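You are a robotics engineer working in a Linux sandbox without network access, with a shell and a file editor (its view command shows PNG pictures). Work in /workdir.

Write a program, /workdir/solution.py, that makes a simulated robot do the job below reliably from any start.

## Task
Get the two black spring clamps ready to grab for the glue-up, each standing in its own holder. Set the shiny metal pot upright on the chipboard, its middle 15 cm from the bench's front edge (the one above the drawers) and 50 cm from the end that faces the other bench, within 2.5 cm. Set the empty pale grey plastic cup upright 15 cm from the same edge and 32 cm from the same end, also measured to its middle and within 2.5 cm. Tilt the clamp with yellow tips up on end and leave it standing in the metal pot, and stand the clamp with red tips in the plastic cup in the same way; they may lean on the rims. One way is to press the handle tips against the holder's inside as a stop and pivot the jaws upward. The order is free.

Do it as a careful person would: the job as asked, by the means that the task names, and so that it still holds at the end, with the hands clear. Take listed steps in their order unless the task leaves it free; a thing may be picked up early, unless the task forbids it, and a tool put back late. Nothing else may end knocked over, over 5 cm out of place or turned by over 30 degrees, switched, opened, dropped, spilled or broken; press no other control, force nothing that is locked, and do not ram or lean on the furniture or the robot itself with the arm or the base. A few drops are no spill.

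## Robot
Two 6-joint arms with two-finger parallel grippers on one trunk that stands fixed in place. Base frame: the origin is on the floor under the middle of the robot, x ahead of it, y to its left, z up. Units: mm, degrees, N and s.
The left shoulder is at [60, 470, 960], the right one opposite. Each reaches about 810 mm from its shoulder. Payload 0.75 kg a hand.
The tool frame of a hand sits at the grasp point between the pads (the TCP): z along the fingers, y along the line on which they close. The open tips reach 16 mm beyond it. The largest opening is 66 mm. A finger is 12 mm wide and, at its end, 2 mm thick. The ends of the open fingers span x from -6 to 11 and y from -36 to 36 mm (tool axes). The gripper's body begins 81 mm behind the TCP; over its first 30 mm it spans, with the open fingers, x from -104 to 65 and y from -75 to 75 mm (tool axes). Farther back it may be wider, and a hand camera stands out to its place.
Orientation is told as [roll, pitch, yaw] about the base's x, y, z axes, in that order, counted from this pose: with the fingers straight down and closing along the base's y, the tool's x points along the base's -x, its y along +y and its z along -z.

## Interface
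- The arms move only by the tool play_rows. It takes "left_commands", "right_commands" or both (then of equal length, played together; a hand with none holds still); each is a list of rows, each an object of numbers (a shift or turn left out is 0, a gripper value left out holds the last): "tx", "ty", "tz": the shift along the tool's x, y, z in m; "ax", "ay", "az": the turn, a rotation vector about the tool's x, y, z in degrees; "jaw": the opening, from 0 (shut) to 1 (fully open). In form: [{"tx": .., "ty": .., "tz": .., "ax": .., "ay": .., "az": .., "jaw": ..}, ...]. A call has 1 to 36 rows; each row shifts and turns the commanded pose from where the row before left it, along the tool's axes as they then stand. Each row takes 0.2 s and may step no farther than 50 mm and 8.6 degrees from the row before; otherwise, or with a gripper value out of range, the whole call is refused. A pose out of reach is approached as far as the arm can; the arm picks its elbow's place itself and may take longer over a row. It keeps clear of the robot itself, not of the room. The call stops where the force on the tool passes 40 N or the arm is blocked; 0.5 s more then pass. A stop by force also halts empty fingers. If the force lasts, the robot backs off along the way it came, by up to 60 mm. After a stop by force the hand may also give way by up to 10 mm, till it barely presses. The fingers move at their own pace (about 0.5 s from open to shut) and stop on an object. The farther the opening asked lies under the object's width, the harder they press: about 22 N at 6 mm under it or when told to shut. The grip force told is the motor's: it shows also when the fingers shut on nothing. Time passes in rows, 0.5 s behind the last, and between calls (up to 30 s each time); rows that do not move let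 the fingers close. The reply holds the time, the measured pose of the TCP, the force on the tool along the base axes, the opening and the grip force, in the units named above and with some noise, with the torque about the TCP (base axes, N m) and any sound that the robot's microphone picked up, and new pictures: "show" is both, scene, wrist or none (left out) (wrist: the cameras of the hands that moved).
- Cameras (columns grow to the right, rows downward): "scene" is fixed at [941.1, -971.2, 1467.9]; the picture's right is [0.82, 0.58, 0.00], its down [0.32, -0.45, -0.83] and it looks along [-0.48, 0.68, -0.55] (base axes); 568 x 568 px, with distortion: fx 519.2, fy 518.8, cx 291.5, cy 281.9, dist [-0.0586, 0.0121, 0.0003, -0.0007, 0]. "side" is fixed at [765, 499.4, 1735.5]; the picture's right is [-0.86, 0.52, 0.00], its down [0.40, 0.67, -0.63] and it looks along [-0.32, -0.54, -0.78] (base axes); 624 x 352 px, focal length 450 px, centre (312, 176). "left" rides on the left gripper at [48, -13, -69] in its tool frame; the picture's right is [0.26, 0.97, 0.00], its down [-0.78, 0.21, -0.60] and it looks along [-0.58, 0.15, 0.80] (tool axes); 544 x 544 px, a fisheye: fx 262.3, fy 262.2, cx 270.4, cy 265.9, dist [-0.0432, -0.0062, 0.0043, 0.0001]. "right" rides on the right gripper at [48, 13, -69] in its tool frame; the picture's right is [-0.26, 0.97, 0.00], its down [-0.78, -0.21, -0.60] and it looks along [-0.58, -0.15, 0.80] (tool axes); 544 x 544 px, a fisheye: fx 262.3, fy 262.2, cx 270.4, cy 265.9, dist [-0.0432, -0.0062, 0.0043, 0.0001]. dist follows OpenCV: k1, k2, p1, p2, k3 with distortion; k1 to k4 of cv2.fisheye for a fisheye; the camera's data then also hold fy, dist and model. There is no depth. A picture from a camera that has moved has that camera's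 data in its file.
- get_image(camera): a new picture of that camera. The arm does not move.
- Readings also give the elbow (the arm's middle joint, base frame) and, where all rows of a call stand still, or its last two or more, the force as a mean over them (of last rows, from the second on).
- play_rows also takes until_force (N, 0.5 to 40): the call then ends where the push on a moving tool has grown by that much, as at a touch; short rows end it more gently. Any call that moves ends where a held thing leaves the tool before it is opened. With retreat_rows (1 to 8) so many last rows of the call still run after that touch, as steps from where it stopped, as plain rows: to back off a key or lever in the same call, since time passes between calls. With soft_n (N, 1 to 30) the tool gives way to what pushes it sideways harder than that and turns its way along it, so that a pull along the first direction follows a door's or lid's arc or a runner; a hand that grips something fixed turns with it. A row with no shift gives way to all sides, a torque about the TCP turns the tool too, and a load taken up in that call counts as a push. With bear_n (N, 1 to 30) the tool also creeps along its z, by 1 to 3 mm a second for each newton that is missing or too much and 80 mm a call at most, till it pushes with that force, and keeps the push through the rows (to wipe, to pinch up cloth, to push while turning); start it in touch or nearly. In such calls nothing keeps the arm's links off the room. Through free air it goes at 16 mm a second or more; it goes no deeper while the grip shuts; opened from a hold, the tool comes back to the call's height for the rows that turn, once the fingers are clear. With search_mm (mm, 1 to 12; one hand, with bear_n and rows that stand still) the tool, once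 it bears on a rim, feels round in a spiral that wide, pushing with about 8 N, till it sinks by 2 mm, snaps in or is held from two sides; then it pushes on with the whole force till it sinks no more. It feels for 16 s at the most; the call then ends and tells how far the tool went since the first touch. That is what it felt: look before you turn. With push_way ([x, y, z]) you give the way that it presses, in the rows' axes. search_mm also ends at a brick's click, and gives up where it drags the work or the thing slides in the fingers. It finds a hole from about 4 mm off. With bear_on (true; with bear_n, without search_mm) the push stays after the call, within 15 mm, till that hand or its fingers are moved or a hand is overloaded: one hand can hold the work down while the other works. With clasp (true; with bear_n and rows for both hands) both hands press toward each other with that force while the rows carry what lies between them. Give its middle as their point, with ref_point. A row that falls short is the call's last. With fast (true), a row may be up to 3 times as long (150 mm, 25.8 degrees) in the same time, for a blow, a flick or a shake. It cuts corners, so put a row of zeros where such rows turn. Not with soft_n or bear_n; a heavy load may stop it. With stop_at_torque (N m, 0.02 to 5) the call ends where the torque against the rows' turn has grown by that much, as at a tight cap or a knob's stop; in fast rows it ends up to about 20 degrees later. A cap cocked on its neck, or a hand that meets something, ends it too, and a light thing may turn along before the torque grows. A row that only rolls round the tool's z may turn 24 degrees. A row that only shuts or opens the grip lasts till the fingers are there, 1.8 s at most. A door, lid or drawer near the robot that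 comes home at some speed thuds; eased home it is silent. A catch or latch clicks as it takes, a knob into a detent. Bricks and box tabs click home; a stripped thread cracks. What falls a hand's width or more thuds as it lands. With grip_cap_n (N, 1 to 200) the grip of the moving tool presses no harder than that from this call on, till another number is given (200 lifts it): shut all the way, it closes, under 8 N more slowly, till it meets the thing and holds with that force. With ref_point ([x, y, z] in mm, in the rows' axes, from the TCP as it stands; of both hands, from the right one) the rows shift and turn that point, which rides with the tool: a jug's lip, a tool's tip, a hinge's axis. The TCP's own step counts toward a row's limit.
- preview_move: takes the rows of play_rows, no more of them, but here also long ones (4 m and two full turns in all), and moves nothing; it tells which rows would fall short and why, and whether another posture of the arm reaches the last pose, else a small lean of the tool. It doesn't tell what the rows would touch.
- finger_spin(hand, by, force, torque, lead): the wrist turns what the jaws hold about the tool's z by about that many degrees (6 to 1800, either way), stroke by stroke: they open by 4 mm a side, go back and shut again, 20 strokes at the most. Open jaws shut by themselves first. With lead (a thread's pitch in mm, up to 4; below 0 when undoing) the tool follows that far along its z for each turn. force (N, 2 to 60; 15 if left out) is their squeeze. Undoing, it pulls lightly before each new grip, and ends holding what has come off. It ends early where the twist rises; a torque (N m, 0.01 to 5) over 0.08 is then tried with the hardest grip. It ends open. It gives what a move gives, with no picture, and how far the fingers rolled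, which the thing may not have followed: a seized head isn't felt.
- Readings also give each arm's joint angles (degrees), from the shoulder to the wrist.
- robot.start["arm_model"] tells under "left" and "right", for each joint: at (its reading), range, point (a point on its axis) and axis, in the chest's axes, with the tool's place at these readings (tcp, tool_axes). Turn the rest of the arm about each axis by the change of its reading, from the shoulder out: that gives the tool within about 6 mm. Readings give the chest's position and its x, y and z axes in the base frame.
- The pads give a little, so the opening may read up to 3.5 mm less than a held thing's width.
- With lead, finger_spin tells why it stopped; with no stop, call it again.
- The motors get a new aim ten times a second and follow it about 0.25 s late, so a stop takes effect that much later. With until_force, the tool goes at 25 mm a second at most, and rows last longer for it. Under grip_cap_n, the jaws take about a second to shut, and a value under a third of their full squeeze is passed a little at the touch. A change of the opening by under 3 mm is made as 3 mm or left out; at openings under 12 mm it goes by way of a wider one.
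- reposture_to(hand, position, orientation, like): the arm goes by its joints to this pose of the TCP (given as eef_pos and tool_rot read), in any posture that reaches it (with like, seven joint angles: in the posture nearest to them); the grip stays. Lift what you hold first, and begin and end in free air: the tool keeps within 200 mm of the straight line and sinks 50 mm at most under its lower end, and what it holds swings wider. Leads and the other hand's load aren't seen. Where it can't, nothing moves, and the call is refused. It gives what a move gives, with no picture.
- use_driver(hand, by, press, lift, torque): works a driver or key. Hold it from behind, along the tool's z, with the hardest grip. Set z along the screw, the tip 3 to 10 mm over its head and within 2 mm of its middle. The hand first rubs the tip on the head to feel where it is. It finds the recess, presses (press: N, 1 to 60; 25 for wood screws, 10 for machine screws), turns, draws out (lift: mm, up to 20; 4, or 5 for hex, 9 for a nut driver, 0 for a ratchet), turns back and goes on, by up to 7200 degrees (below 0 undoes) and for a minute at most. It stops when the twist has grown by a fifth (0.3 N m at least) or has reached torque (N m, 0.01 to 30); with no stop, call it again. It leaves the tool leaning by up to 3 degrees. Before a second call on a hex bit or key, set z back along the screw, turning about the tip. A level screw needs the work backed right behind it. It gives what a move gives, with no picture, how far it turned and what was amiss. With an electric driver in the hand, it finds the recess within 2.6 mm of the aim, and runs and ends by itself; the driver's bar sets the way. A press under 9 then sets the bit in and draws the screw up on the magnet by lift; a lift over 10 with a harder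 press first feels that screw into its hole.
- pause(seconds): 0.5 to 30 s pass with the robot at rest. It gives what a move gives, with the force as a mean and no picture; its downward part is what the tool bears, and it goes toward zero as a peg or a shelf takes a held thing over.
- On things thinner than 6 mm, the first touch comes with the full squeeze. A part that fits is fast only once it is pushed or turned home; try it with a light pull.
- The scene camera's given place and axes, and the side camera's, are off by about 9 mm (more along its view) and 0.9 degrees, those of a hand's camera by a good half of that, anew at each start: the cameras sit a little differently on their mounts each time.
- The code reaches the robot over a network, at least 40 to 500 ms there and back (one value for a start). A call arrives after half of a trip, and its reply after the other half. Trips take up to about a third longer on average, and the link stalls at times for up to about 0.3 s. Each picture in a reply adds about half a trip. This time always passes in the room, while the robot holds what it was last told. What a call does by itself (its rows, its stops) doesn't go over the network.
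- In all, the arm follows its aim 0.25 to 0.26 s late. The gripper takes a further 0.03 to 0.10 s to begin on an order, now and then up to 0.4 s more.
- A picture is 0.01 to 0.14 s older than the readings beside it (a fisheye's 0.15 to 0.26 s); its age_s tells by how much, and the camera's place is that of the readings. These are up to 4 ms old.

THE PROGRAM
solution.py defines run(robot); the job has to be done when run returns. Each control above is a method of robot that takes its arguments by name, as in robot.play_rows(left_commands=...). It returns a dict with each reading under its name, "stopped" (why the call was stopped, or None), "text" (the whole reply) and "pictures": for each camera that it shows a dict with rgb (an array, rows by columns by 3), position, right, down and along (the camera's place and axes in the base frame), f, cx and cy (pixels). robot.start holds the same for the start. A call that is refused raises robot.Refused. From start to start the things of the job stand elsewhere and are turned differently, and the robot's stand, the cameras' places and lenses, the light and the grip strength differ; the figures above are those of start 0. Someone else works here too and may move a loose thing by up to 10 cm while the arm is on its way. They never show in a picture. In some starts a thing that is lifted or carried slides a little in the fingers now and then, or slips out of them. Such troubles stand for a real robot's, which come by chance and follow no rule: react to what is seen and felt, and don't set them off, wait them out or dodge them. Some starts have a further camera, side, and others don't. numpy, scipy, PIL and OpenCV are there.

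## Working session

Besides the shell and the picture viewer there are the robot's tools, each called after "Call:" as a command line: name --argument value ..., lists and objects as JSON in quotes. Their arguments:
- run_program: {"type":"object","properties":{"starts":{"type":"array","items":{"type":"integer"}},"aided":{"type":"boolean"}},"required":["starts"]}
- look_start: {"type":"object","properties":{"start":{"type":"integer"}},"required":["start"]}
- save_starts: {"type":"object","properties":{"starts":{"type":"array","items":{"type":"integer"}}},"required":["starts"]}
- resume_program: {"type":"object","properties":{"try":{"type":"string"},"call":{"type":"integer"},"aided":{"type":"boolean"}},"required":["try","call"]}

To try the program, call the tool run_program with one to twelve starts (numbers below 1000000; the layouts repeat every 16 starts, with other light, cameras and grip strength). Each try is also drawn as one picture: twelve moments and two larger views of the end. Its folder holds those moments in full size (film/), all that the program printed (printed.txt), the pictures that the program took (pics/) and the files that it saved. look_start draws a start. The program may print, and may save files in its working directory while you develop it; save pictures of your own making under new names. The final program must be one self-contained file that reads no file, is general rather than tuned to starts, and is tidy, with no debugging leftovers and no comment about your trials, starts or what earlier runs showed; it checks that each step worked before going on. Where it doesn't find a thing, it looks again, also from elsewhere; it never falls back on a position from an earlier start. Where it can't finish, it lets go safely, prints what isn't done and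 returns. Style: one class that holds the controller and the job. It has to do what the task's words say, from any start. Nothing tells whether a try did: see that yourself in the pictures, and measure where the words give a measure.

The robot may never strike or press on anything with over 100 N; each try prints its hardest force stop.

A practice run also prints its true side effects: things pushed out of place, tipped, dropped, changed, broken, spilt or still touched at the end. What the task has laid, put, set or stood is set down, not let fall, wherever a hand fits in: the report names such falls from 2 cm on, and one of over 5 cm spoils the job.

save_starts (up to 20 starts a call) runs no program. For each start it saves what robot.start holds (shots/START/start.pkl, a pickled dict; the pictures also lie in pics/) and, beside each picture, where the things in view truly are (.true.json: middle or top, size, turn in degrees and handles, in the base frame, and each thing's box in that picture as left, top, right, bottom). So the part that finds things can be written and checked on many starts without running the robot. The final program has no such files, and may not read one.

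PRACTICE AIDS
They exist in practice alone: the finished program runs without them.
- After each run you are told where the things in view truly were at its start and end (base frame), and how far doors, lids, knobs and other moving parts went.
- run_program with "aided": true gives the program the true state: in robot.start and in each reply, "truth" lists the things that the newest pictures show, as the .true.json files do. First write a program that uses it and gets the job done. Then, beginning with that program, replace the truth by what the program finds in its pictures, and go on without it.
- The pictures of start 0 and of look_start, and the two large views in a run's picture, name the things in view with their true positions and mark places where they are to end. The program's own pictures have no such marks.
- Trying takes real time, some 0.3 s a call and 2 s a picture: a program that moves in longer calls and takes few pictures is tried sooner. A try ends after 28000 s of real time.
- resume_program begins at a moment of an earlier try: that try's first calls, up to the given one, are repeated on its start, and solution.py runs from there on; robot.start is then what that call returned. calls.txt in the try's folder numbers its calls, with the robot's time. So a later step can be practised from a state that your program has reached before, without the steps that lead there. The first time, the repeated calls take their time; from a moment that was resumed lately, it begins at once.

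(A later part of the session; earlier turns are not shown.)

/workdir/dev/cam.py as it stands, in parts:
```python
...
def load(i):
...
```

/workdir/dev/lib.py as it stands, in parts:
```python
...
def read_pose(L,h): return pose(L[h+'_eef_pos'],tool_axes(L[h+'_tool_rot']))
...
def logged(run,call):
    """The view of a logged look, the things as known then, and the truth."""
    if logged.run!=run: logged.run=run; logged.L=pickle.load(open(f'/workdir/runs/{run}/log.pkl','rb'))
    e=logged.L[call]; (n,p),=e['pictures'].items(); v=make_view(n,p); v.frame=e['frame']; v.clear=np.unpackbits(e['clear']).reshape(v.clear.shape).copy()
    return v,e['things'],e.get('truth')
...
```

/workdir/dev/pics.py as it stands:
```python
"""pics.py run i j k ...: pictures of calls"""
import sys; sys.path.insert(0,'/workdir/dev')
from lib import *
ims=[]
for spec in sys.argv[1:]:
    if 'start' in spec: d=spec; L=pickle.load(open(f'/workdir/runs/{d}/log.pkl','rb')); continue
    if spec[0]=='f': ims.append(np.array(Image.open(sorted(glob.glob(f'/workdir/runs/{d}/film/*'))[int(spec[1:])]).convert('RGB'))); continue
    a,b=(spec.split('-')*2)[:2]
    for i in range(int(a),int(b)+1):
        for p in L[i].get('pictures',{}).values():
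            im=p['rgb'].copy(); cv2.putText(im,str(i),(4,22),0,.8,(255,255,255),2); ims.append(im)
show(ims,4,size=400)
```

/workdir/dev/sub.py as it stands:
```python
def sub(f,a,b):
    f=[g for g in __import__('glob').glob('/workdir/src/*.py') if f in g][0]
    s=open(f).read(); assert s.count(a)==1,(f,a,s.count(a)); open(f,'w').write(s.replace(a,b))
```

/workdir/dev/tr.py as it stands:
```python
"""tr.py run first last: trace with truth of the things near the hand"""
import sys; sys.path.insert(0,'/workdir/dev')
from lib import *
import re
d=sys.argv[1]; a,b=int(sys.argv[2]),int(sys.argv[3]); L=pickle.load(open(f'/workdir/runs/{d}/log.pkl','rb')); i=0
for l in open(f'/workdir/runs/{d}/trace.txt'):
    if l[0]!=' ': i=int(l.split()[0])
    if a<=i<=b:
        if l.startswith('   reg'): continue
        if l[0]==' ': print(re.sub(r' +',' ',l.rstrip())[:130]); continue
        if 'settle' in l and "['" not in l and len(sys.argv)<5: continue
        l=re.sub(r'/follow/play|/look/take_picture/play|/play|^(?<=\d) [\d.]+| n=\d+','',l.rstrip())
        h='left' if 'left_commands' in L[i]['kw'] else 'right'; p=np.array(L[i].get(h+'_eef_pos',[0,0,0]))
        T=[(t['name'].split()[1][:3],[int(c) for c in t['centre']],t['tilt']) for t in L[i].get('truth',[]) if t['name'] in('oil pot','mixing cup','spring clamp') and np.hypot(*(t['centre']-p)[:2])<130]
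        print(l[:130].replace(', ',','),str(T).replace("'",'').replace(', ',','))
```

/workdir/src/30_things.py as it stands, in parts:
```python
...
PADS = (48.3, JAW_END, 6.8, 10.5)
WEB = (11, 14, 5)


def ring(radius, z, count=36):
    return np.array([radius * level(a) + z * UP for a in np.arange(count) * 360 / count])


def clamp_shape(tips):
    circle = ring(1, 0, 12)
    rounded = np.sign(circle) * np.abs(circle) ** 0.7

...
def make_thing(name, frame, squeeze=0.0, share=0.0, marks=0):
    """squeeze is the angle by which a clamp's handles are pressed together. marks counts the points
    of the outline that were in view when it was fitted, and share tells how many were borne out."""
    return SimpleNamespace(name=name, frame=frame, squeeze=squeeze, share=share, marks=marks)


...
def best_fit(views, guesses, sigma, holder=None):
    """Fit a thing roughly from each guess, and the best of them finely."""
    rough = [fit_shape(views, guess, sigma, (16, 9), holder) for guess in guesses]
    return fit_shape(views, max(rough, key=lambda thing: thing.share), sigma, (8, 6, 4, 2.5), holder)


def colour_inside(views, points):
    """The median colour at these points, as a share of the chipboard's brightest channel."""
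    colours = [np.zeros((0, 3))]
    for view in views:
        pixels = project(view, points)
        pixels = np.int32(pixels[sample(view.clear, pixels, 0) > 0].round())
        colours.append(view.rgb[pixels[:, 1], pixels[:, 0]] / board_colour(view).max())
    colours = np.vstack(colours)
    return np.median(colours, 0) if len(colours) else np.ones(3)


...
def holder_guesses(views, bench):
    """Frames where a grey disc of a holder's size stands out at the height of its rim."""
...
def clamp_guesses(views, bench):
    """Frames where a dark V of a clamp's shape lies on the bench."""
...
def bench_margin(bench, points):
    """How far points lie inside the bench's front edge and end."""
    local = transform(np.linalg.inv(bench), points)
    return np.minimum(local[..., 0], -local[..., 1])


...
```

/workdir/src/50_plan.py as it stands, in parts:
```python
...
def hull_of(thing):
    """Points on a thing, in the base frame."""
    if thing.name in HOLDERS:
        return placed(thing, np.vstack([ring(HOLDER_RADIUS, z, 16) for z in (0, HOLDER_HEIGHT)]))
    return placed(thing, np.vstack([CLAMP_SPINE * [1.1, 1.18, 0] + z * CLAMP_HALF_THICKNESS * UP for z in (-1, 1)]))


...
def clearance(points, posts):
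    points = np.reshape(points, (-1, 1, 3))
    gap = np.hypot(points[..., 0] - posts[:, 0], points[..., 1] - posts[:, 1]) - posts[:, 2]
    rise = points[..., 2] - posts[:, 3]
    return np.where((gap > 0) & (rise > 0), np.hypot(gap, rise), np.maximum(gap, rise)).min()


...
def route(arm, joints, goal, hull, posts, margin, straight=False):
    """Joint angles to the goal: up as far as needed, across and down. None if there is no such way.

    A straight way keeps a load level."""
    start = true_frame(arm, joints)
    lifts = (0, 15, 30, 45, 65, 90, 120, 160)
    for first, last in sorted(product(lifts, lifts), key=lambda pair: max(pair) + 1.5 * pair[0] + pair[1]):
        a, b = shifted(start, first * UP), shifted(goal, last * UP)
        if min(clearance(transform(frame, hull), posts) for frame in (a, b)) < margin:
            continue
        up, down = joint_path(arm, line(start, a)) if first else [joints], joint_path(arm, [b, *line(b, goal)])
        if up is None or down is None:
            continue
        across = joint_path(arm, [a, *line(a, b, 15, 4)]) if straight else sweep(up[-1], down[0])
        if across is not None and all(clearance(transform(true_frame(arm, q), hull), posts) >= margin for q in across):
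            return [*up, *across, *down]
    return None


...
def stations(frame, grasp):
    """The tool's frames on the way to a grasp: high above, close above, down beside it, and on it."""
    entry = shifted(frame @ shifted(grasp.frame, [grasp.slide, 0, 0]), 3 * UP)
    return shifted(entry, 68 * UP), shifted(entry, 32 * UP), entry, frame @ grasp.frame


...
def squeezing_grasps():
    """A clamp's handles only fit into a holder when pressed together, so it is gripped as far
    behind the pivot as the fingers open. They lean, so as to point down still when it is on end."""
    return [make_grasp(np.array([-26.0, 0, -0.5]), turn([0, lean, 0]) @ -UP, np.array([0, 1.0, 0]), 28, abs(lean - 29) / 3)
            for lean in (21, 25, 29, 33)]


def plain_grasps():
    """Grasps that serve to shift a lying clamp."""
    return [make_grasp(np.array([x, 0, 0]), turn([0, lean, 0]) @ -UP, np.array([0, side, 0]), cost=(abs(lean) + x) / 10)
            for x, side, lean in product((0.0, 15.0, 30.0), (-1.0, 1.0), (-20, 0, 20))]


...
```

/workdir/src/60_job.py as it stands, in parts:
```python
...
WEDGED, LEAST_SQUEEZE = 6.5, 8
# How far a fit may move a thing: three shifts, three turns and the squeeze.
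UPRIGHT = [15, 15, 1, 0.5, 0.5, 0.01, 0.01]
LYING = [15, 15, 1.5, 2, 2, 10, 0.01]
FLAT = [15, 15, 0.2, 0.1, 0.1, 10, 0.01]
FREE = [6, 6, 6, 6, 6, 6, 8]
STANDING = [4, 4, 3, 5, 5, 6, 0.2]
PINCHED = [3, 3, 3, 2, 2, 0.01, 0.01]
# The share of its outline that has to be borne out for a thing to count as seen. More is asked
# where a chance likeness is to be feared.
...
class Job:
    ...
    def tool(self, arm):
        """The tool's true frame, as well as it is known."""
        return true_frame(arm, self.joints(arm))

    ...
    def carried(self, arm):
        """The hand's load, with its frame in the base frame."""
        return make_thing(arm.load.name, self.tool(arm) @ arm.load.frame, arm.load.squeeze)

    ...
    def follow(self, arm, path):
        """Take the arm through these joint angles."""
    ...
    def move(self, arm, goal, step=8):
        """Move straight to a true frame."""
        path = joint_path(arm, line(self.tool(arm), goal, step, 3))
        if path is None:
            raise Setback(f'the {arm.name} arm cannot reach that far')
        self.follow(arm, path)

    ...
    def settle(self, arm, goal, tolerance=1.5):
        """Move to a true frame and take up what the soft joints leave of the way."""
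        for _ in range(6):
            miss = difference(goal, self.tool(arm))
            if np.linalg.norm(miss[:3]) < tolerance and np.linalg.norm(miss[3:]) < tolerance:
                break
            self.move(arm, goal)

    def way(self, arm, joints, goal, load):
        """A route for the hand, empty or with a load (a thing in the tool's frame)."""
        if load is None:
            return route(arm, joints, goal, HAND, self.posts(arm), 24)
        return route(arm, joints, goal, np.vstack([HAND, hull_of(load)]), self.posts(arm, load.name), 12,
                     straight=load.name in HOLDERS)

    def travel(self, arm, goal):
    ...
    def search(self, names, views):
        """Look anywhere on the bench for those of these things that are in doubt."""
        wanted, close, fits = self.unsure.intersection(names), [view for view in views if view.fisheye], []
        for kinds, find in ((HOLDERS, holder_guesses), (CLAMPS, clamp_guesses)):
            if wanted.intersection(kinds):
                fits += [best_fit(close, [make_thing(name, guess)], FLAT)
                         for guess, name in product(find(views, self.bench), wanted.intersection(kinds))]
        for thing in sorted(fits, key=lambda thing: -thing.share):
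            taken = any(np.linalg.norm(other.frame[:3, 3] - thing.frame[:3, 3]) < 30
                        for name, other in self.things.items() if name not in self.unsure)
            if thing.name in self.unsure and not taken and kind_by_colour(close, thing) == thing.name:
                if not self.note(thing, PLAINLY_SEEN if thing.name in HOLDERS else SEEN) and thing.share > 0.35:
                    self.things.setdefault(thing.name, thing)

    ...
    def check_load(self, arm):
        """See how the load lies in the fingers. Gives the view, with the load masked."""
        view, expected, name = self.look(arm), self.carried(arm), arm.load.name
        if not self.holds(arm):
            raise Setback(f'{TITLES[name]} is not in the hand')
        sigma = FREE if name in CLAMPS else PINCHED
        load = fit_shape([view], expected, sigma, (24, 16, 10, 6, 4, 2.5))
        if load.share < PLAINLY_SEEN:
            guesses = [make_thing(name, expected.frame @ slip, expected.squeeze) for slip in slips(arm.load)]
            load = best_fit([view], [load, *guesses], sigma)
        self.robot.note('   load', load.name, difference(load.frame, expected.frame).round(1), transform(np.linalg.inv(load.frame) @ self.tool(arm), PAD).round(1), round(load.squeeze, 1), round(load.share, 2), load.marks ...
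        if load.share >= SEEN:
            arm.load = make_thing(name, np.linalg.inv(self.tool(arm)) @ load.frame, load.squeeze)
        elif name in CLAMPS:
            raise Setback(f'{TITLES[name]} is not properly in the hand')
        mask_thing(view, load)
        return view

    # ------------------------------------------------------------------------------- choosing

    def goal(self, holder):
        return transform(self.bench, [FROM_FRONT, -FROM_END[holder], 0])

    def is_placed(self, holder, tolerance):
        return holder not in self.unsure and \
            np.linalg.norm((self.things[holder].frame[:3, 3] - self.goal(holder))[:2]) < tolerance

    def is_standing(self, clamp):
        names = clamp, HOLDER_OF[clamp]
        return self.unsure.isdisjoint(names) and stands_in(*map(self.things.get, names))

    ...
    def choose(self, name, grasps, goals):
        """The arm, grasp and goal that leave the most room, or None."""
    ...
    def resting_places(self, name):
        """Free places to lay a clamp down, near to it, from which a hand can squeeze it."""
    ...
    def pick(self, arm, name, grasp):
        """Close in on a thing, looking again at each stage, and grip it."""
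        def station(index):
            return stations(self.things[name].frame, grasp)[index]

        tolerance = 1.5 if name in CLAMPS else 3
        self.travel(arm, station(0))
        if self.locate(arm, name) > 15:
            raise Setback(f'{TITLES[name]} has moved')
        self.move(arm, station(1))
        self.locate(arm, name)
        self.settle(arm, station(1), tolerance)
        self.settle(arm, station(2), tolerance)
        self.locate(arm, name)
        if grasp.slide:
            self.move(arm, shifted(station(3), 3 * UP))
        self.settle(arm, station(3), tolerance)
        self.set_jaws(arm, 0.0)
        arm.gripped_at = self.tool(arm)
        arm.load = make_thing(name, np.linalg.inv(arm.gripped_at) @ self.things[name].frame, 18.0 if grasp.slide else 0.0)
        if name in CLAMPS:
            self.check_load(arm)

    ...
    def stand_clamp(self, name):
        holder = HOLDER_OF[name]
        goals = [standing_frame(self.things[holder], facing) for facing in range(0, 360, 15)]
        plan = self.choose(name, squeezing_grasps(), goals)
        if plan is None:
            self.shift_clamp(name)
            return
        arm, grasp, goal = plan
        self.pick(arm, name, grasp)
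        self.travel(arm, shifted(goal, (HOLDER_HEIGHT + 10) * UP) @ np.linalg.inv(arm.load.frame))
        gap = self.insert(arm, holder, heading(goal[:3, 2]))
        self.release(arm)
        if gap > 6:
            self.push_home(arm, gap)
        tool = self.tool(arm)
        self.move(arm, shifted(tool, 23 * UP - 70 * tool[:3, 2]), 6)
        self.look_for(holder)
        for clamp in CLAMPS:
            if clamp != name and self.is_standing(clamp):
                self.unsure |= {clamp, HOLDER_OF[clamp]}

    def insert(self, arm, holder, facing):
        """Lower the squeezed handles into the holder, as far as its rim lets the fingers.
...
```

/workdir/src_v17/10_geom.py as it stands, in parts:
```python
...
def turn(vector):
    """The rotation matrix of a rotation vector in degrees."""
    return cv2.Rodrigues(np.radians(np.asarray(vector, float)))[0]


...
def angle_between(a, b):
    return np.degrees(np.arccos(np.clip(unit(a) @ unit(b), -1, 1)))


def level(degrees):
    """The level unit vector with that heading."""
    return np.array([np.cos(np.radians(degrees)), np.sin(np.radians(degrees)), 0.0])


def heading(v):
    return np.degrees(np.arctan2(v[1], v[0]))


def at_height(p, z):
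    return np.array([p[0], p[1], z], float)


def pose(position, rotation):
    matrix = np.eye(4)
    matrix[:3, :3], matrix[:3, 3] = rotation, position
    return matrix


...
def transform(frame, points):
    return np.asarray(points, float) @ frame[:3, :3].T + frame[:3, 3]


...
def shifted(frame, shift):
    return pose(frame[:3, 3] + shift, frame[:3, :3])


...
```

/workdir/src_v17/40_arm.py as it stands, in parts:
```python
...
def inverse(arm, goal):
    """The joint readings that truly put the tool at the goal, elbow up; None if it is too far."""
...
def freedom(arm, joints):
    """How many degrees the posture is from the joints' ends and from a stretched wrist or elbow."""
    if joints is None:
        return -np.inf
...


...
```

```bash
cd /workdir && export OMP_NUM_THREADS=1 OPENBLAS_NUM_THREADS=1 && grep -n "left the tool" runs/018_start42/trace.txt | cut -c1-60; python dev/tr.py 018_start42 50 70 | cut -c1-190; n=$(grep "left the tool" runs/018_start42/trace.txt | tail -1 | cut -d' ' -f1); python dev/tr.py 018_start42 $((n-5)) $((n+40)) | cut -c1-190
```

```text
92:60 134.6 set_down/travel/go/follow/play r n=10 [261.9, -3
220:145 282.2 stand_clamp/travel/go/follow/play l n=29 [212.
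50 119.1 pick/travel/go r [240.9,-351.8,952.9] F=[12.3,6.0,3.9] w=66.0 [(cla,[260,-364,873],2)]
51 120.1 pick/locate r [240.7,-351.9,952.8] F=[11.1,6.1,2.2] w=66.0 [(cla,[260,-364,873],2)]
 fit yellow [ 242.5 -351.4 873.4] 89 -0.0 0.91 277
52 122.7 shift_clamp/pick/move r [244.2,-352.8,916.5] F=[1.6,-0.2,7.1] w=66.0 [(cla,[260,-364,873],2)]
53 123.6 pick/locate r [244.1,-352.9,916.1] F=[0.6,-0.6,7.9] w=66.0 [(cla,[260,-364,873],2)]
 fit yellow [ 242.3 -351.4 872.9] 89 -0.0 0.89 326
56 127.8 pick/locate r [241.3,-353.3,883.1] F=[0.3,-1.3,7.8] w=66.0 [(cla,[260,-364,873],2)]
 fit yellow [ 242.3 -351.4 873.1] 89 0.0 0.83 386
58 131.2 stand_clamp/shift_clamp/pick/set_jaws r [242.6,-352.8,880.5] F=[-0.1,0.4,11.1] w=58.0 [(cla,[259,-363,873],2)]
59 132.1 pick/check_load r [242.6,-352.8,880.5] F=[-0.2,0.3,11.7] w=58.0 [(cla,[259,-363,873],2)]
 load yellow [-0.8 0.1 -0.7 -0. -0.2 0.1] [-1.1 -0.1 -0.3] 0.3 0.8 358 20.0
60 134.6 set_down/travel/go r [261.9,-336.5,905.1] F=[1.0,0.9,-0.3] w=0.0  ['stopped in row 5 (right hand): the held thing lef [(cla,[256,-358,873],2)]
61 135.6 recover/check_load r [261.8,-336.5,905.0] F=[0.7,0.5,-0.1] w=0.0 [(cla,[256,-358,873],2)]
62 137.5 recover/release/set_jaws r [261.8,-336.6,905.0] F=[4.8,3.6,0.4] w=66.0 [(cla,[256,-358,873],2)]
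63 140.2 recover/rise/move r [259.6,-337.0,982.5] F=[0.4,0.7,-10.7] w=66.0 [(cla,[256,-358,873],2)]
64 144.0 look_for/travel/go r [209.2,-366.4,1081.0] F=[7.5,2.8,7.2] w=66.0 [(cla,[256,-358,873],2)]
65 145.0 look_for r [209.1,-366.5,1080.8] F=[7.3,2.6,5.9] w=66.0 [(cla,[256,-358,873],2)]
 fit yellow [ 238. -344.6 879.6] 84 -0.0 0.8 180
66 149.8 pick/travel/go r [238.7,-346.3,959.0] F=[-5.2,-1.8,1.4] w=66.0 [(cla,[256,-358,873],2)]
67 150.7 pick/locate r [238.8,-346.4,959.0] F=[-5.2,-1.8,1.1] w=66.0 [(cla,[256,-358,873],2)]
 fit yellow [ 238.3 -345. 873.3] 89 0.0 0.9 254
68 153.6 shift_clamp/pick/move r [237.6,-348.6,917.1] F=[0.3,-0.4,7.0] w=66.0 [(cla,[256,-358,873],2)]
69 154.5 pick/locate r [237.4,-348.7,916.6] F=[0.3,-0.4,4.1] w=66.0 [(cla,[256,-358,873],2)]
 fit yellow [ 238.3 -345. 873. ] 89 -0.0 0.91 324
143 277.8 stand_clamp/pick/set_jaws l [213.4,253.2,880.2] F=[1.1,-2.2,-1.2] w=58.9 [(cla,[235,253,872],2)]
144 278.8 pick/check_load l [213.5,253.1,880.3] F=[1.1,-2.3,-1.9] w=58.9 [(cla,[235,253,872],2)]
 load red [-1.3 1.3 -0.1 1.4 1. -2.3] [-24. 0.5 -0.4] 11.4 0.83 462 19.4
145 282.2 stand_clamp/travel/go l [212.6,188.9,935.0] F=[1.3,-1.2,1.5] w=0.0  ['stopped in row 10 (left hand): the held thing  [(cla,[214,220,880],26)]
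146 283.1 recover/check_load l [212.6,188.9,935.0] F=[1.6,-1.5,0.4] w=0.0 [(cla,[214,220,880],26)]
147 285.0 recover/release/set_jaws l [212.5,189.0,934.9] F=[2.8,-1.6,2.4] w=65.7 [(cla,[214,220,880],26)]
148 287.5 recover/release/move l [218.8,159.3,937.9] F=[-7.3,11.4,-2.4] w=65.7 [(cla,[214,220,880],26)]
149 289.5 recover/rise/move l [218.4,158.1,983.0] F=[-0.1,-0.8,-8.6] w=65.7 [(cla,[214,220,880],26)]
150 293.5 look_for/travel/go l [211.2,226.6,1090.0] F=[5.7,-7.1,5.7] w=65.7 [(cla,[214,220,880],26)]
151 294.5 look_for l [211.1,226.7,1089.9] F=[5.9,-7.1,4.6] w=65.7 [(cla,[214,220,880],26)]
 fit red [204.6 178.9 855.4] 91 -0.0 0.43 161
 fit red [322.7 60.9 962.2] 22 6.6 0.21 117
152 304.2 look_for/travel/go l [400.3,190.4,1064.1] F=[-14.5,8.3,-8.8] w=65.7 [(cup,[341,80,890],0)]
153 305.1 look_for l [400.5,190.4,1064.2] F=[-13.9,7.9,-8.0] w=65.7 [(cup,[341,80,890],0)]
154 310.6 look_for/travel/go l [440.2,410.5,1060.9] F=[-18.5,2.4,-8.9] w=65.7 []
155 311.5 look_for l [440.3,410.6,1061.0] F=[-16.9,2.1,-8.0] w=65.7 []
156 318.7 look_for/travel/go l [290.4,312.4,1064.7] F=[10.1,-5.9,6.1] w=65.7 [(cla,[214,220,880],26)]
157 319.6 look_for l [290.3,312.5,1064.6] F=[9.8,-5.7,5.5] w=65.7 [(cla,[214,220,880],26)]
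 fit red [204.6 181. 864.1] 84 0.0 0.34 290
 fit red [199.8 203.4 871.9] 90 0.0 0.39 341
 fit red [359.3 104.9 958.3] 4 6.6 0.47 127
158 327.3 travel/park/go l [340.0,470.3,1062.4] F=[-10.9,-2.7,-6.4] w=65.7 []
159 332.5 look_for/travel/go r [403.2,-193.2,1062.6] F=[-8.4,-6.4,-2.6] w=66.0 [(pot,[338,-98,890],0)]
160 333.4 look_for r [403.2,-193.0,1062.6] F=[-7.1,-5.4,-2.7] w=66.0 [(pot,[338,-98,890],0)]
161 339.1 look_for/travel/go r [441.8,-409.7,1064.0] F=[-18.1,-2.5,-7.9] w=66.0 []
162 340.0 look_for r [441.9,-409.7,1064.0] F=[-18.4,-1.6,-7.3] w=66.0 []
163 347.3 look_for/travel/go r [289.0,-315.9,1059.0] F=[12.1,6.0,6.2] w=66.0 []
164 348.3 look_for r [288.9,-315.9,1058.9] F=[12.0,6.4,6.1] w=66.0 []
 fit red [213.4 170.7 873. ] 90 0.0 0.0 0
 fit red [308.5 89.8 945. ] 24 6.5 0.0 0
165 355.6 travel/park/go r [338.6,-469.2,1064.2] F=[-13.4,3.6,-7.8] w=66.0 []
166 363.4 look_for/travel/go l [161.3,198.1,1086.7] F=[3.0,-8.2,3.3] w=65.7 [(cla,[214,220,880],26)]
167 364.4 look_for l [161.3,198.2,1086.6] F=[2.0,-6.2,3.1] w=65.7 [(cla,[214,220,880],26)]
 fit red [214.3 194.7 860.9] 100 0.0 0.29 168
 fit red [199.2 200.3 873.2] 90 0.0 0.54 170
168 370.7 pick/travel/go l [201.0,195.3,954.6] F=[-0.6,-1.6,7.1] w=65.7 [(cla,[214,220,880],26)]
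169 371.6 pick/locate l [200.9,195.5,954.3] F=[-0.4,-0.7,5.2] w=65.7 [(cla,[214,220,880],26)]
 fit red [196.3 204.8 876.1] 80 -0.0 0.68 310
170 374.3 shift_clamp/pick/move l [193.3,203.5,922.5] F=[5.1,-12.4,0.3] w=65.7 [(cla,[214,220,880],26)]
171 375.2 pick/locate l [193.2,203.7,922.6] F=[4.9,-9.6,0.4] w=65.7 [(cla,[214,220,880],26)]
 fit red [197.4 204.6 874.1] 77 0.0 0.8 357
175 381.0 pick/locate l [191.4,202.0,885.8] F=[-1.0,-0.3,6.7] w=65.7 [(cla,[215,220,880],26)]
 fit red [198. 206.5 875.8] 84 0.0 0.43 378
176 385.6 recover/rise/move l [193.1,203.5,984.0] F=[1.5,-1.3,-9.3] w=65.7 [(cla,[215,220,880],26)]
177 388.9 look_for/travel/go l [165.9,251.9,1085.7] F=[-1.4,-3.0,-5.6] w=65.7 [(cla,[215,220,880],26)]
178 389.9 look_for l [165.9,251.9,1086.0] F=[-0.2,-3.8,-4.4] w=65.7 [(cla,[215,220,880],26)]
 fit red [199.2 203.8 871.5] 78 0.0 0.79 170
179 395.3 pick/travel/go l [203.0,196.2,951.0] F=[-3.5,10.6,-2.3] w=65.7 [(cla,[215,220,880],26)]
180 396.3 pick/locate l [203.1,196.1,951.1] F=[-4.4,9.6,-2.8] w=65.7 [(cla,[215,220,880],26)]
 fit red [197.3 206.2 877.7] 81 0.0 0.5 289
181 398.7 stand_clamp/pick/move l [199.9,196.9,920.5] F=[-6.7,10.2,-2.0] w=65.7 [(cla,[215,220,880],26)]
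182 399.7 pick/locate l [200.1,196.8,920.0] F=[-6.0,8.9,-0.8] w=65.7 [(cla,[215,220,880],26)]
 fit red [194.4 210.4 882.6] 77 0.0 0.55 362
```

View /workdir/runs/018_start42/film.png

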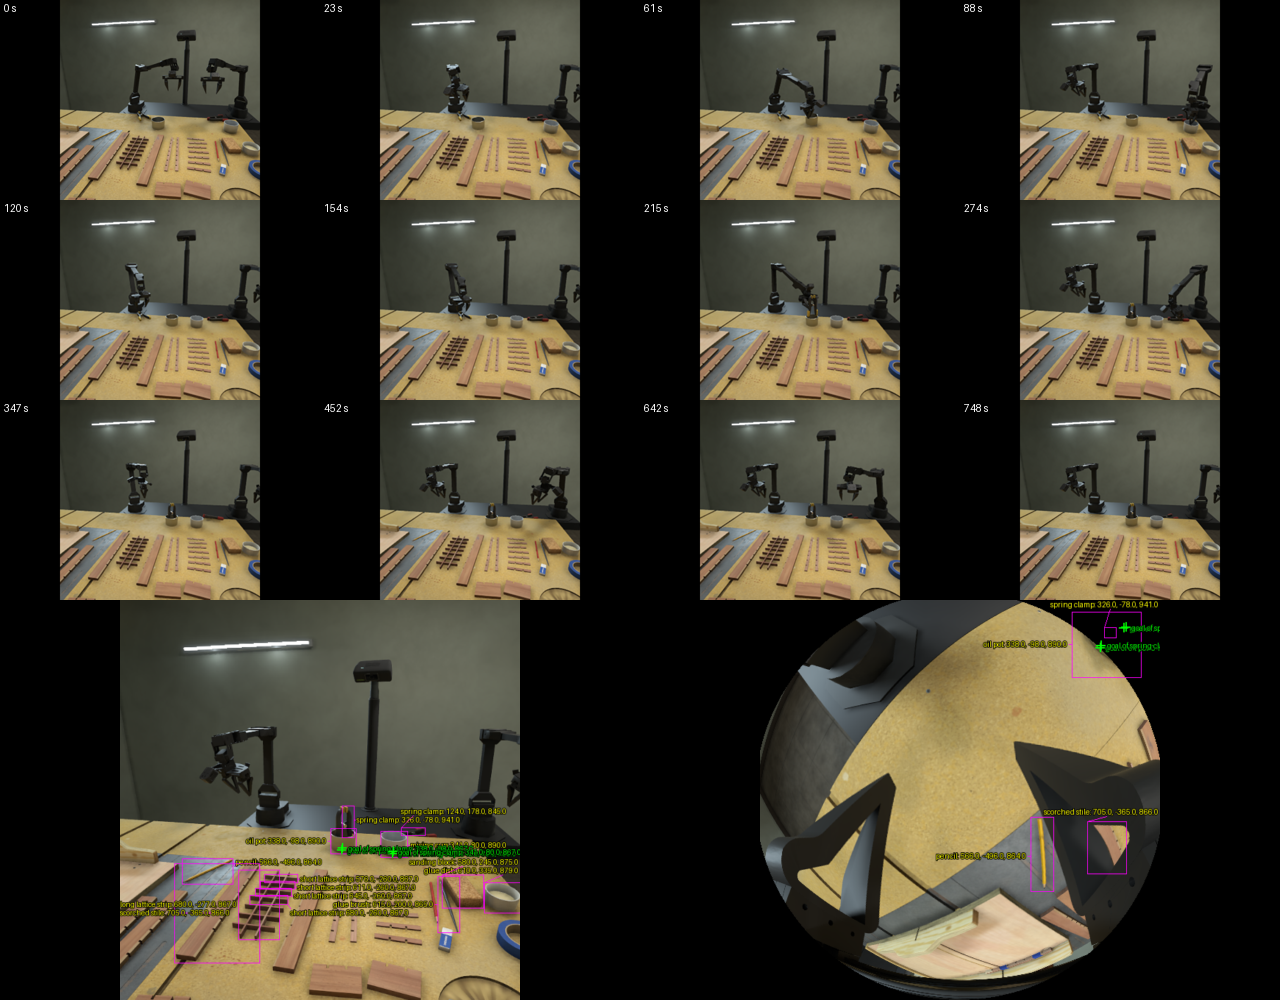

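```bash
cd /workdir && export OMP_NUM_THREADS=1 OPENBLAS_NUM_THREADS=1 && grep -H "left the tool" runs/*/trace.txt | cut -c1-175; cat > dev/carry.py <<'E'
import sys; sys.path.insert(0,'/workdir/dev')
from lib import *
import os
for d in sorted(glob.glob(f'runs/{sys.argv[1]}_start*')):
    L=pickle.load(open(d+'/log.pkl','rb')); B=pickle.load(open(d+'/job.pkl','rb'))['bench']; out=[]
    for i,e in enumerate(L):
        if e['call']!='play_rows' or 'go' not in e['stack']: continue
        h='left' if 'left_commands' in e['kw'] else 'right'; w=L[i-1][h+'_grip_width']
        if w>64: continue
        f=read_pose(L[i-1],h); z0=f[2,3]; P=[]
        for r in e['kw'][h+'_commands']:
            f=f@pose(np.array([r['tx'],r['ty'],r['tz']])*1000,turn([r['ax'],r['ay'],r['az']])); P.append(f[:3,3])
        P=np.array(P); m=bench_margin(B,P)
        out.append(f"{'H' if w<10 else 'C'} n{len(P)} up{P[:,2].max()-z0:.0f} edge{m[0]:.0f}>{m.min():.0f}")
    print(os.path.basename(d),' | '.join(out))
E
python dev/carry.py '01[67]'
```

```text
runs/016_start33/trace.txt:80 162.4 stand_clamp/travel/go/follow/play r n=28 [298.8, -235.1, 907.9] F=[3.2, 3.8, 1.2] w=0.0  ['stopped in row 5 (right hand): the held thing le
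runs/016_start33/trace.txt:136 263.1 stand_clamp/travel/go/follow/play l n=29 [297.7, 276.1, 934.2] F=[3.6, -2.3, 2.6] w=0.0  ['stopped in row 8 (left hand): the held thing le
runs/018_start42/trace.txt:60 134.6 set_down/travel/go/follow/play r n=10 [261.9, -336.5, 905.1] F=[1.0, 0.9, -0.3] w=0.0  ['stopped in row 5 (right hand): the held thing left
runs/018_start42/trace.txt:145 282.2 stand_clamp/travel/go/follow/play l n=29 [212.6, 188.9, 935.0] F=[1.3, -1.2, 1.5] w=0.0  ['stopped in row 10 (left hand): the held thing lTraceback (most recent call last):
  File "/workdir/dev/carry.py", line 8, in <module>
    h='left' if 'left_commands' in e['kw'] else 'right'; w=L[i-1][h+'_grip_width']
                                                           ~~~~~~^^^^^^^^^^^^^^^^^
KeyError: 'right_grip_width'
```

```bash
cd /workdir && export OMP_NUM_THREADS=1 OPENBLAS_NUM_THREADS=1 && sed -i "s/w=L\[i-1\]\[h+'_grip_width'\]/w=L[i-1].get(h+'_grip_width',66)/" dev/carry.py && python dev/carry.py '01[67]'; python dev/pics.py 018_start42 144 151 169 171 175 178 180 182
```

```text
016_start30 H n11 up15 edge220>175 | H n22 up24 edge29>29 | C n27 up191 edge121>120 | C n13 up26 edge27>27 | C n27 up177 edge126>122
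016_start32 H n9 up15 edge162>146 | H n11 up20 edge185>111 | C n12 up14 edge56>56 | C n26 up206 edge110>94 | C n26 up235 edge82>81
016_start33 H n16 up15 edge190>104 | H n20 up27 edge89>89 | C n28 up194 edge63>63 | C n27 up205 edge71>69 | C n29 up178 edge73>60 | C n28 up184 edge81>80 | C n26 up75 edge150>79 | C n28 up182 edge80>79 | C n33 up45 edge149>12 | C n26 up187 edge63>63
016_start34 H n19 up47 edge182>102 | H n16 up26 edge105>105 | C n9 up18 edge100>100 | C n26 up219 edge119>119 | C n32 up201 edge59>59
016_start35 H n18 up23 edge156>118 | H n12 up28 edge235>173 | C n28 up177 edge64>64 | C n13 up28 edge30>30 | C n28 up173 edge133>128
016_start36 H n12 up28 edge158>110 | H n16 up77 edge225>111 | C n29 up218 edge87>79 | C n26 up221 edge140>124
016_start37 H n10 up28 edge187>109 | H n12 up28 edge164>109 | C n27 up192 edge140>115 | C n30 up249 edge54>54
016_start38 H n9 up11 edge180>112 | H n24 up54 edge42>42 | C n10 up15 edge218>131 | C n29 up187 edge122>122 | C n29 up240 edge75>73
017_start33 H n16 up16 edge189>103 | H n20 up15 edge104>104 | C n28 up202 edge63>62 | C n29 up189 edge73>62 | C n28 up79 edge154>61 | C n29 up187 edge78>62
017_start39 H n21 up55 edge91>91 | C n25 up110 edge74>74 | H n12 up25 edge151>108 | C n27 up182 edge127>127 | C n32 up186 edge87>86
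017_start40 H n19 up16 edge182>116 | H n19 up36 edge100>99 | C n34 up205 edge65>65 | C n29 up217 edge81>80
017_start41 H n12 up14 edge240>182 | H n17 up25 edge102>102 | C n29 up190 edge105>105 | C n27 up215 edge58>55
017_start42 H n11 up29 edge250>190 | H n18 up24 edge108>108 | C n9 up21 edge51>51 | C n30 up151 edge113>113 | C n29 up179 edge23>16 | C n29 up74 edge156>16 | C n30 up173 edge21>16 | C n30 up67 edge152>19
017_start43 H n19 up56 edge167>108 | H n14 up28 edge210>108 | C n29 up216 edge81>69 | C n30 up179 edge62>62
017_start44 H n10 up19 edge194>117 | H n16 up76 edge216>150 | C n28 up218 edge75>61 | C n26 up179 edge83>83
017_start45 H n13 up29 edge191>151 | H n14 up27 edge165>135 | C n9 up44 edge105>105 | C n26 up214 edge116>99 | C n27 up206 edge74>72
017_start46 H n10 up27 edge72>72 | H n21 up24 edge70>70 | C n26 up195 edge122>121 | C n4 up26 edge24>24 | C n30 up199 edge22>22 | C n28 up77 edge139>17 | C n29 up194 edge22>22
017_start47 H n15 up26 edge172>114 | H n23 up48 edge77>76 | C n31 up161 edge62>61 | C n9 up17 edge74>74 | C n28 up176 edge106>105
```

View /tmp/a.png

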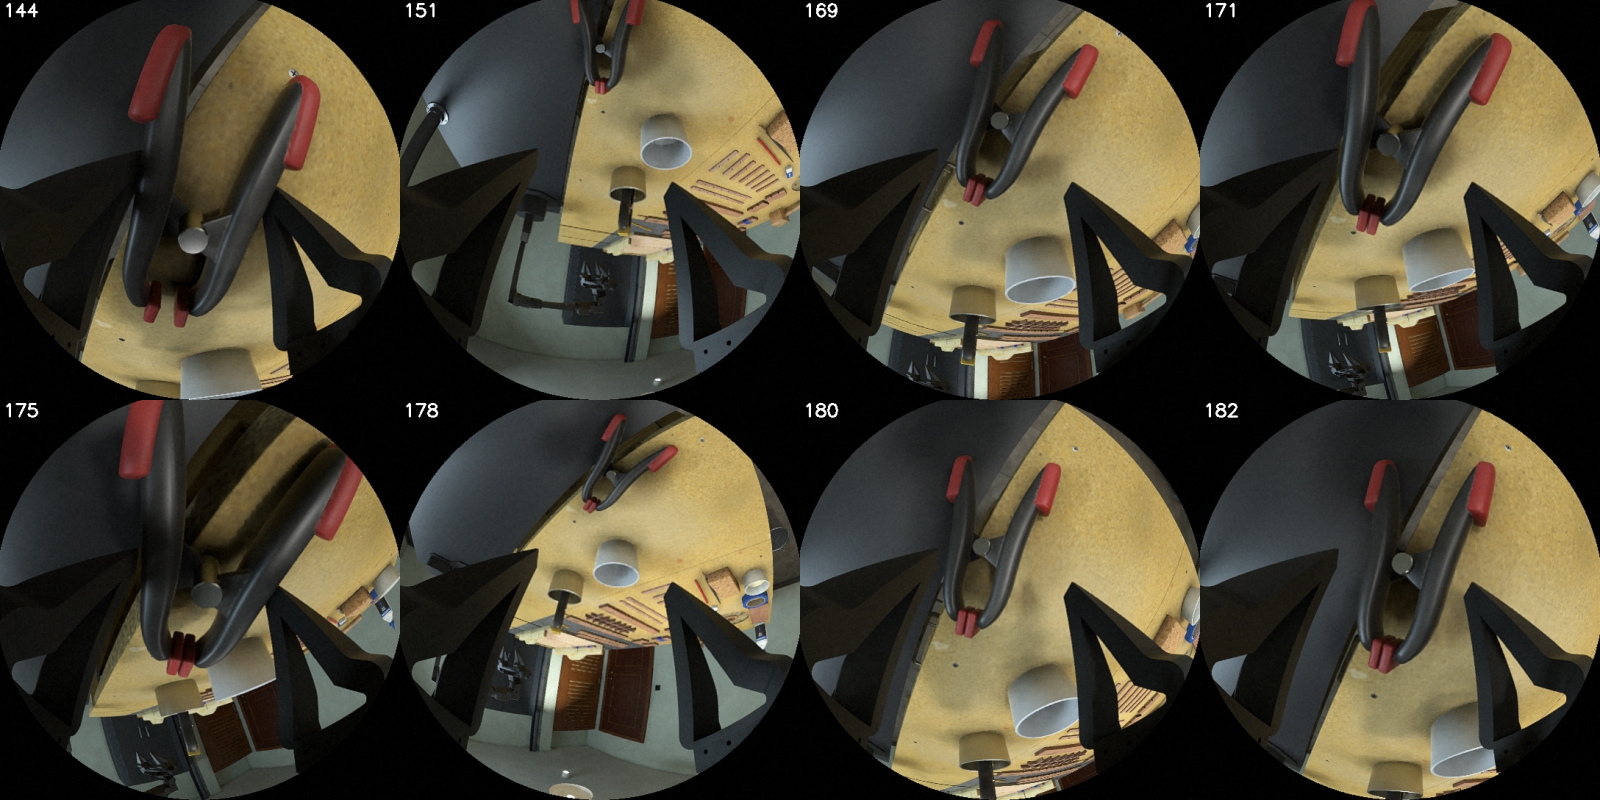

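```bash
cd /workdir && export OMP_NUM_THREADS=1 OPENBLAS_NUM_THREADS=1 && cat > /tmp/e.py <<'E'
import sys; sys.path.insert(0,'/workdir/dev')
from sub import sub
sub('60_', '''# How far a fit may move a thing: three shifts, three turns and the squeeze.
UPRIGHT = [15, 15, 1, 0.5, 0.5, 0.01, 0.01]
LYING = [15, 15, 1.5, 2, 2, 10, 0.01]
FLAT = [15, 15, 0.2, 0.1, 0.1, 10, 0.01]
FREE = [6, 6, 6, 6, 6, 6, 8]
STANDING = [4, 4, 3, 5, 5, 6, 0.2]
PINCHED = [3, 3, 3, 2, 2, 0.01, 0.01]
''', '')
sub('30_', '''WEB = (11, 14, 5)
''', '''WEB = (11, 14, 5)
# How far a fit may move a thing: three shifts, three turns and the squeeze.
UPRIGHT = [15, 15, 1, 0.5, 0.5, 0.01, 0.01]
PINCHED = [3, 3, 3, 2, 2, 0.01, 0.01]
FLAT = [15, 15, 0.2, 0.1, 0.1, 10, 0.01]
LYING = [15, 15, 1.5, 1, 1, 10, 0.01]
ASKEW = [15, 15, 8, 10, 10, 10, 0.01]
GRIPPED = [6, 6, 6, 6, 6, 6, 8]
STANDING = [4, 4, 3, 5, 5, 6, 0.2]
''')
sub('60_', 'FREE if name', 'GRIPPED if name')
sub('30_', '''def colour_inside(''', '''def fit_lying(views, name, frame, sigma=LYING):
    """Fit a clamp that lies about at this frame: flat on the bench, or else askew, as over an edge."""
    flat = pose(at_height(frame[:3, 3], BENCH_Z + CLAMP_HALF_THICKNESS), turn(heading(frame[:3, 0]) * UP))
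    clamp = best_fit(views, [make_thing(name, flat)], sigma)
    if 0.2 < clamp.share < 0.75 or not is_flat(frame):
        frames = [clamp.frame @ pose(lift * UP, turn(22 * level(axis))) for lift, axis in product((0, 20), range(0, 360, 90))]
        askew = best_fit(views, [make_thing(name, each) for each in (frame, *frames)], ASKEW)
        if askew.share > max(clamp.share + 0.1, 0.65):
            return askew
    return clamp


def is_flat(frame):
    return angle_between(frame[:3, 2], UP) < 9 and abs(frame[2, 3] - BENCH_Z - CLAMP_HALF_THICKNESS) < 8


def colour_inside(''')
E
python /tmp/e.py && cat > /tmp/t3.py <<'E'
import sys; sys.path.insert(0,'/workdir/dev')
from lib import *
ims=[]; last=None
for call in (151,157,167,169,171,175,178,180,182):
    v,th,tr=logged('018_start42',call); t0=time.time()
    f=fit_lying([v],'red',th['red'].frame if last is None else last.frame); f2=fit_lying([v],'red',th['red'].frame)
    for g in (f,f2): print(call,g.frame[:3,3].round(1),g.frame[:3,2].round(2),round(heading(g.frame[:3,0])),round(g.share,2),end=' | ')
    print(round(time.time()-t0,1))
    if f.share>.5: last=f
E
python /tmp/t3.py
```

```text
151 [205.9 172.5 850.7] [0.05 0.04 1.  ] -75 0.3 | 151 [205.9 172.5 850.7] [0.05 0.04 1.  ] -75 0.3 | 0.3
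157 [204.3 173.1 867.1] [-0.06  0.02  1.  ] -72 0.39 | 157 [204.3 173.1 867.1] [-0.06  0.02  1.  ] -72 0.39 | 0.3
167 [215.  195.2 859.3] [-0.03 -0.08  1.  ] -80 0.28 | 167 [215.  195.2 859.3] [-0.03 -0.08  1.  ] -80 0.28 | 0.3
169 [197.3 204.1 874. ] [-0.44  0.1   0.89] -77 0.9 | 169 [197.3 204.1 874. ] [-0.44  0.1   0.89] -77 0.9 | 0.3
171 [197.4 204.8 874.1] [-0.39  0.13  0.91] -77 0.81 | 171 [197.4 204.7 874.1] [-0.39  0.12  0.91] -77 0.81 | 0.4
175 [198.5 204.5 874.2] [-0.39  0.12  0.91] -77 0.76 | 175 [198.5 204.5 874.2] [-0.39  0.12  0.91] -77 0.76 | 0.4
178 [198.2 204.3 872.9] [-0.39  0.13  0.91] -77 0.88 | 178 [198.  204.4 873.3] [-0.41  0.12  0.91] -77 0.9 | 0.3
180 [197.7 205.1 874.4] [-0.43  0.12  0.9 ] -77 0.86 | 180 [197.7 205.2 874.5] [-0.43  0.12  0.9 ] -77 0.85 | 0.3
182 [198.  204.4 873.7] [-0.43  0.1   0.9 ] -77 0.85 | 182 [198.  204.4 873.7] [-0.43  0.1   0.9 ] -77 0.85 | 0.4
```

```bash
cd /workdir && export OMP_NUM_THREADS=1 OPENBLAS_NUM_THREADS=1 && cat > /tmp/e.py <<'E'
import sys; sys.path.insert(0,'/workdir/dev')
from sub import sub
sub('60_', '''        flat = pose(at_height(frame[:3, 3], BENCH_Z + CLAMP_HALF_THICKNESS), turn(heading(frame[:3, 0]) * UP))
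        return self.note(best_fit(views, [make_thing(name, flat)], LYING))
''', '''        return self.note(fit_lying(views, name, frame))
''')
sub('60_', '''        for kinds, find in ((HOLDERS, holder_guesses), (CLAMPS, clamp_guesses)):
            if wanted.intersection(kinds):
                fits += [best_fit(close, [make_thing(name, guess)], FLAT)
                         for guess, name in product(find(views, self.bench), wanted.intersection(kinds))]
''', '''        if wanted.intersection(HOLDERS):
            fits += [best_fit(close, [make_thing(name, guess)], FLAT)
                     for guess, name in product(holder_guesses(views, self.bench), wanted.intersection(HOLDERS))]
        if wanted.intersection(CLAMPS):
            fits += [fit_lying(close, name, guess, FLAT)
                     for guess, name in product(clamp_guesses(views, self.bench), wanted.intersection(CLAMPS))]
''')
sub('60_', '''        return route(arm, joints, goal, np.vstack([HAND, hull_of(load)]), self.posts(arm, load.name), 12,
                     straight=load.name in HOLDERS)
''', '''        hull, posts = np.vstack([HAND, hull_of(load)]), self.posts(arm, load.name)
        path = route(arm, joints, goal, hull, posts, 12, straight=True)
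        return route(arm, joints, goal, hull, posts, 12) if path is None and load.name in CLAMPS else path
''')
sub('50_', '''    A straight way keeps a load level."""''', '''    A straight way keeps a load low and level; otherwise each joint turns evenly."""''')
sub('50_', '''    entry = shifted(frame @ shifted(grasp.frame, [grasp.slide, 0, 0]), 3 * UP)
    return shifted(entry, 68 * UP), shifted(entry, 32 * UP), entry, frame @ grasp.frame
''', '''    offsets = [grasp.slide, 0, 71], [grasp.slide, 0, 35], [grasp.slide, 0, 3], [0, 0, 3], [0, 0, 0]
    return [frame @ shifted(grasp.frame, offset) for offset in offsets]
''')
sub('50_', '''high above, close above, down beside it, and on it."""''', '''high above, close above, down beside it, slid along, and on it."""''')
sub('60_', '''            self.move(arm, shifted(station(3), 3 * UP))
        self.settle(arm, station(3), tolerance)
''', '''            self.move(arm, station(3))
        self.settle(arm, station(4), tolerance)
''')
sub('60_', '''        if name in CLAMPS:
            self.check_load(arm)

''', '''        if name in CLAMPS:
            self.check_load(arm)
            self.draw_in(arm)

    def draw_in(self, arm):
        """Bring a load that was taken near the bench's front edge farther in, low over the top."""
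        hull, posts = np.vstack([HAND, hull_of(arm.load)]), self.posts(arm, arm.load.name)
        frames = []
        for depth in np.arange(0, 45 - bench_margin(self.bench, hull_of(self.carried(arm))).min(), 8):
            frame = shifted(self.tool(arm), 14 * UP + depth * self.bench[:3, 0])
            if min(freedom(arm, inverse(arm, frame)), clearance(transform(frame, hull), posts[1:])) < 8:
                break
            frames.append(frame)
        if len(frames) > 1:
            self.follow(arm, [inverse(arm, frame) for frame in frames])

''')
sub('60_', '''        plan = self.choose(name, squeezing_grasps(), goals)
        if plan is None:
            self.shift''', '''        plan = self.choose(name, squeezing_grasps(), goals) if is_flat(self.things[name].frame) else None
        if plan is None:
            self.shift''')
E
python /tmp/e.py && cat > /tmp/t4.py <<'E'
import sys; sys.path.insert(0,'/workdir/dev')
from lib import *
J=pickle.load(open('runs/018_start42/job.pkl','rb')); L=pickle.load(open('runs/018_start42/log.pkl','rb'))
class R: 
    start=L[0]
    def note(s,*a): print(*a)
for call in (151,157,167):
    v,th,tr=logged('018_start42',call); j=Job(R()); j.things=th; j.bench=J['bench']; j.arms=J['arms']; j.unsure={'red'}; t0=time.time()
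    j.search(['red'],[v]); print(call,j.unsure,time.time()-t0)
j.state=L[167]; t0=time.time()
p=j.choose('red',plain_grasps(),j.resting_places('red')); print(p and (p[0].name,p[1].frame.round(1),p[2].round(1)),time.time()-t0)
E
python /tmp/t4.py
```

```text
151 {'red'} 1.4147977828979492
157 {'red'} 0.6819589138031006
   fit red [195.9 205.5 876.4] 75 0.0 0.81 176
167 set() 1.2874550819396973
('left', array([[ 1.,  0.,  0., 26.],
       [ 0., -1.,  0.,  0.],
       [ 0.,  0., -1.,  9.],
       [ 0.,  0.,  0.,  1.]]), array([[  1. ,  -0. ,   0. , 331.2],
       [  0. ,   1. ,   0. , 249.6],
       [  0. ,   0. ,   1. , 873. ],
       [  0. ,   0. ,   0. ,   1. ]])) 0.3843212127685547
```

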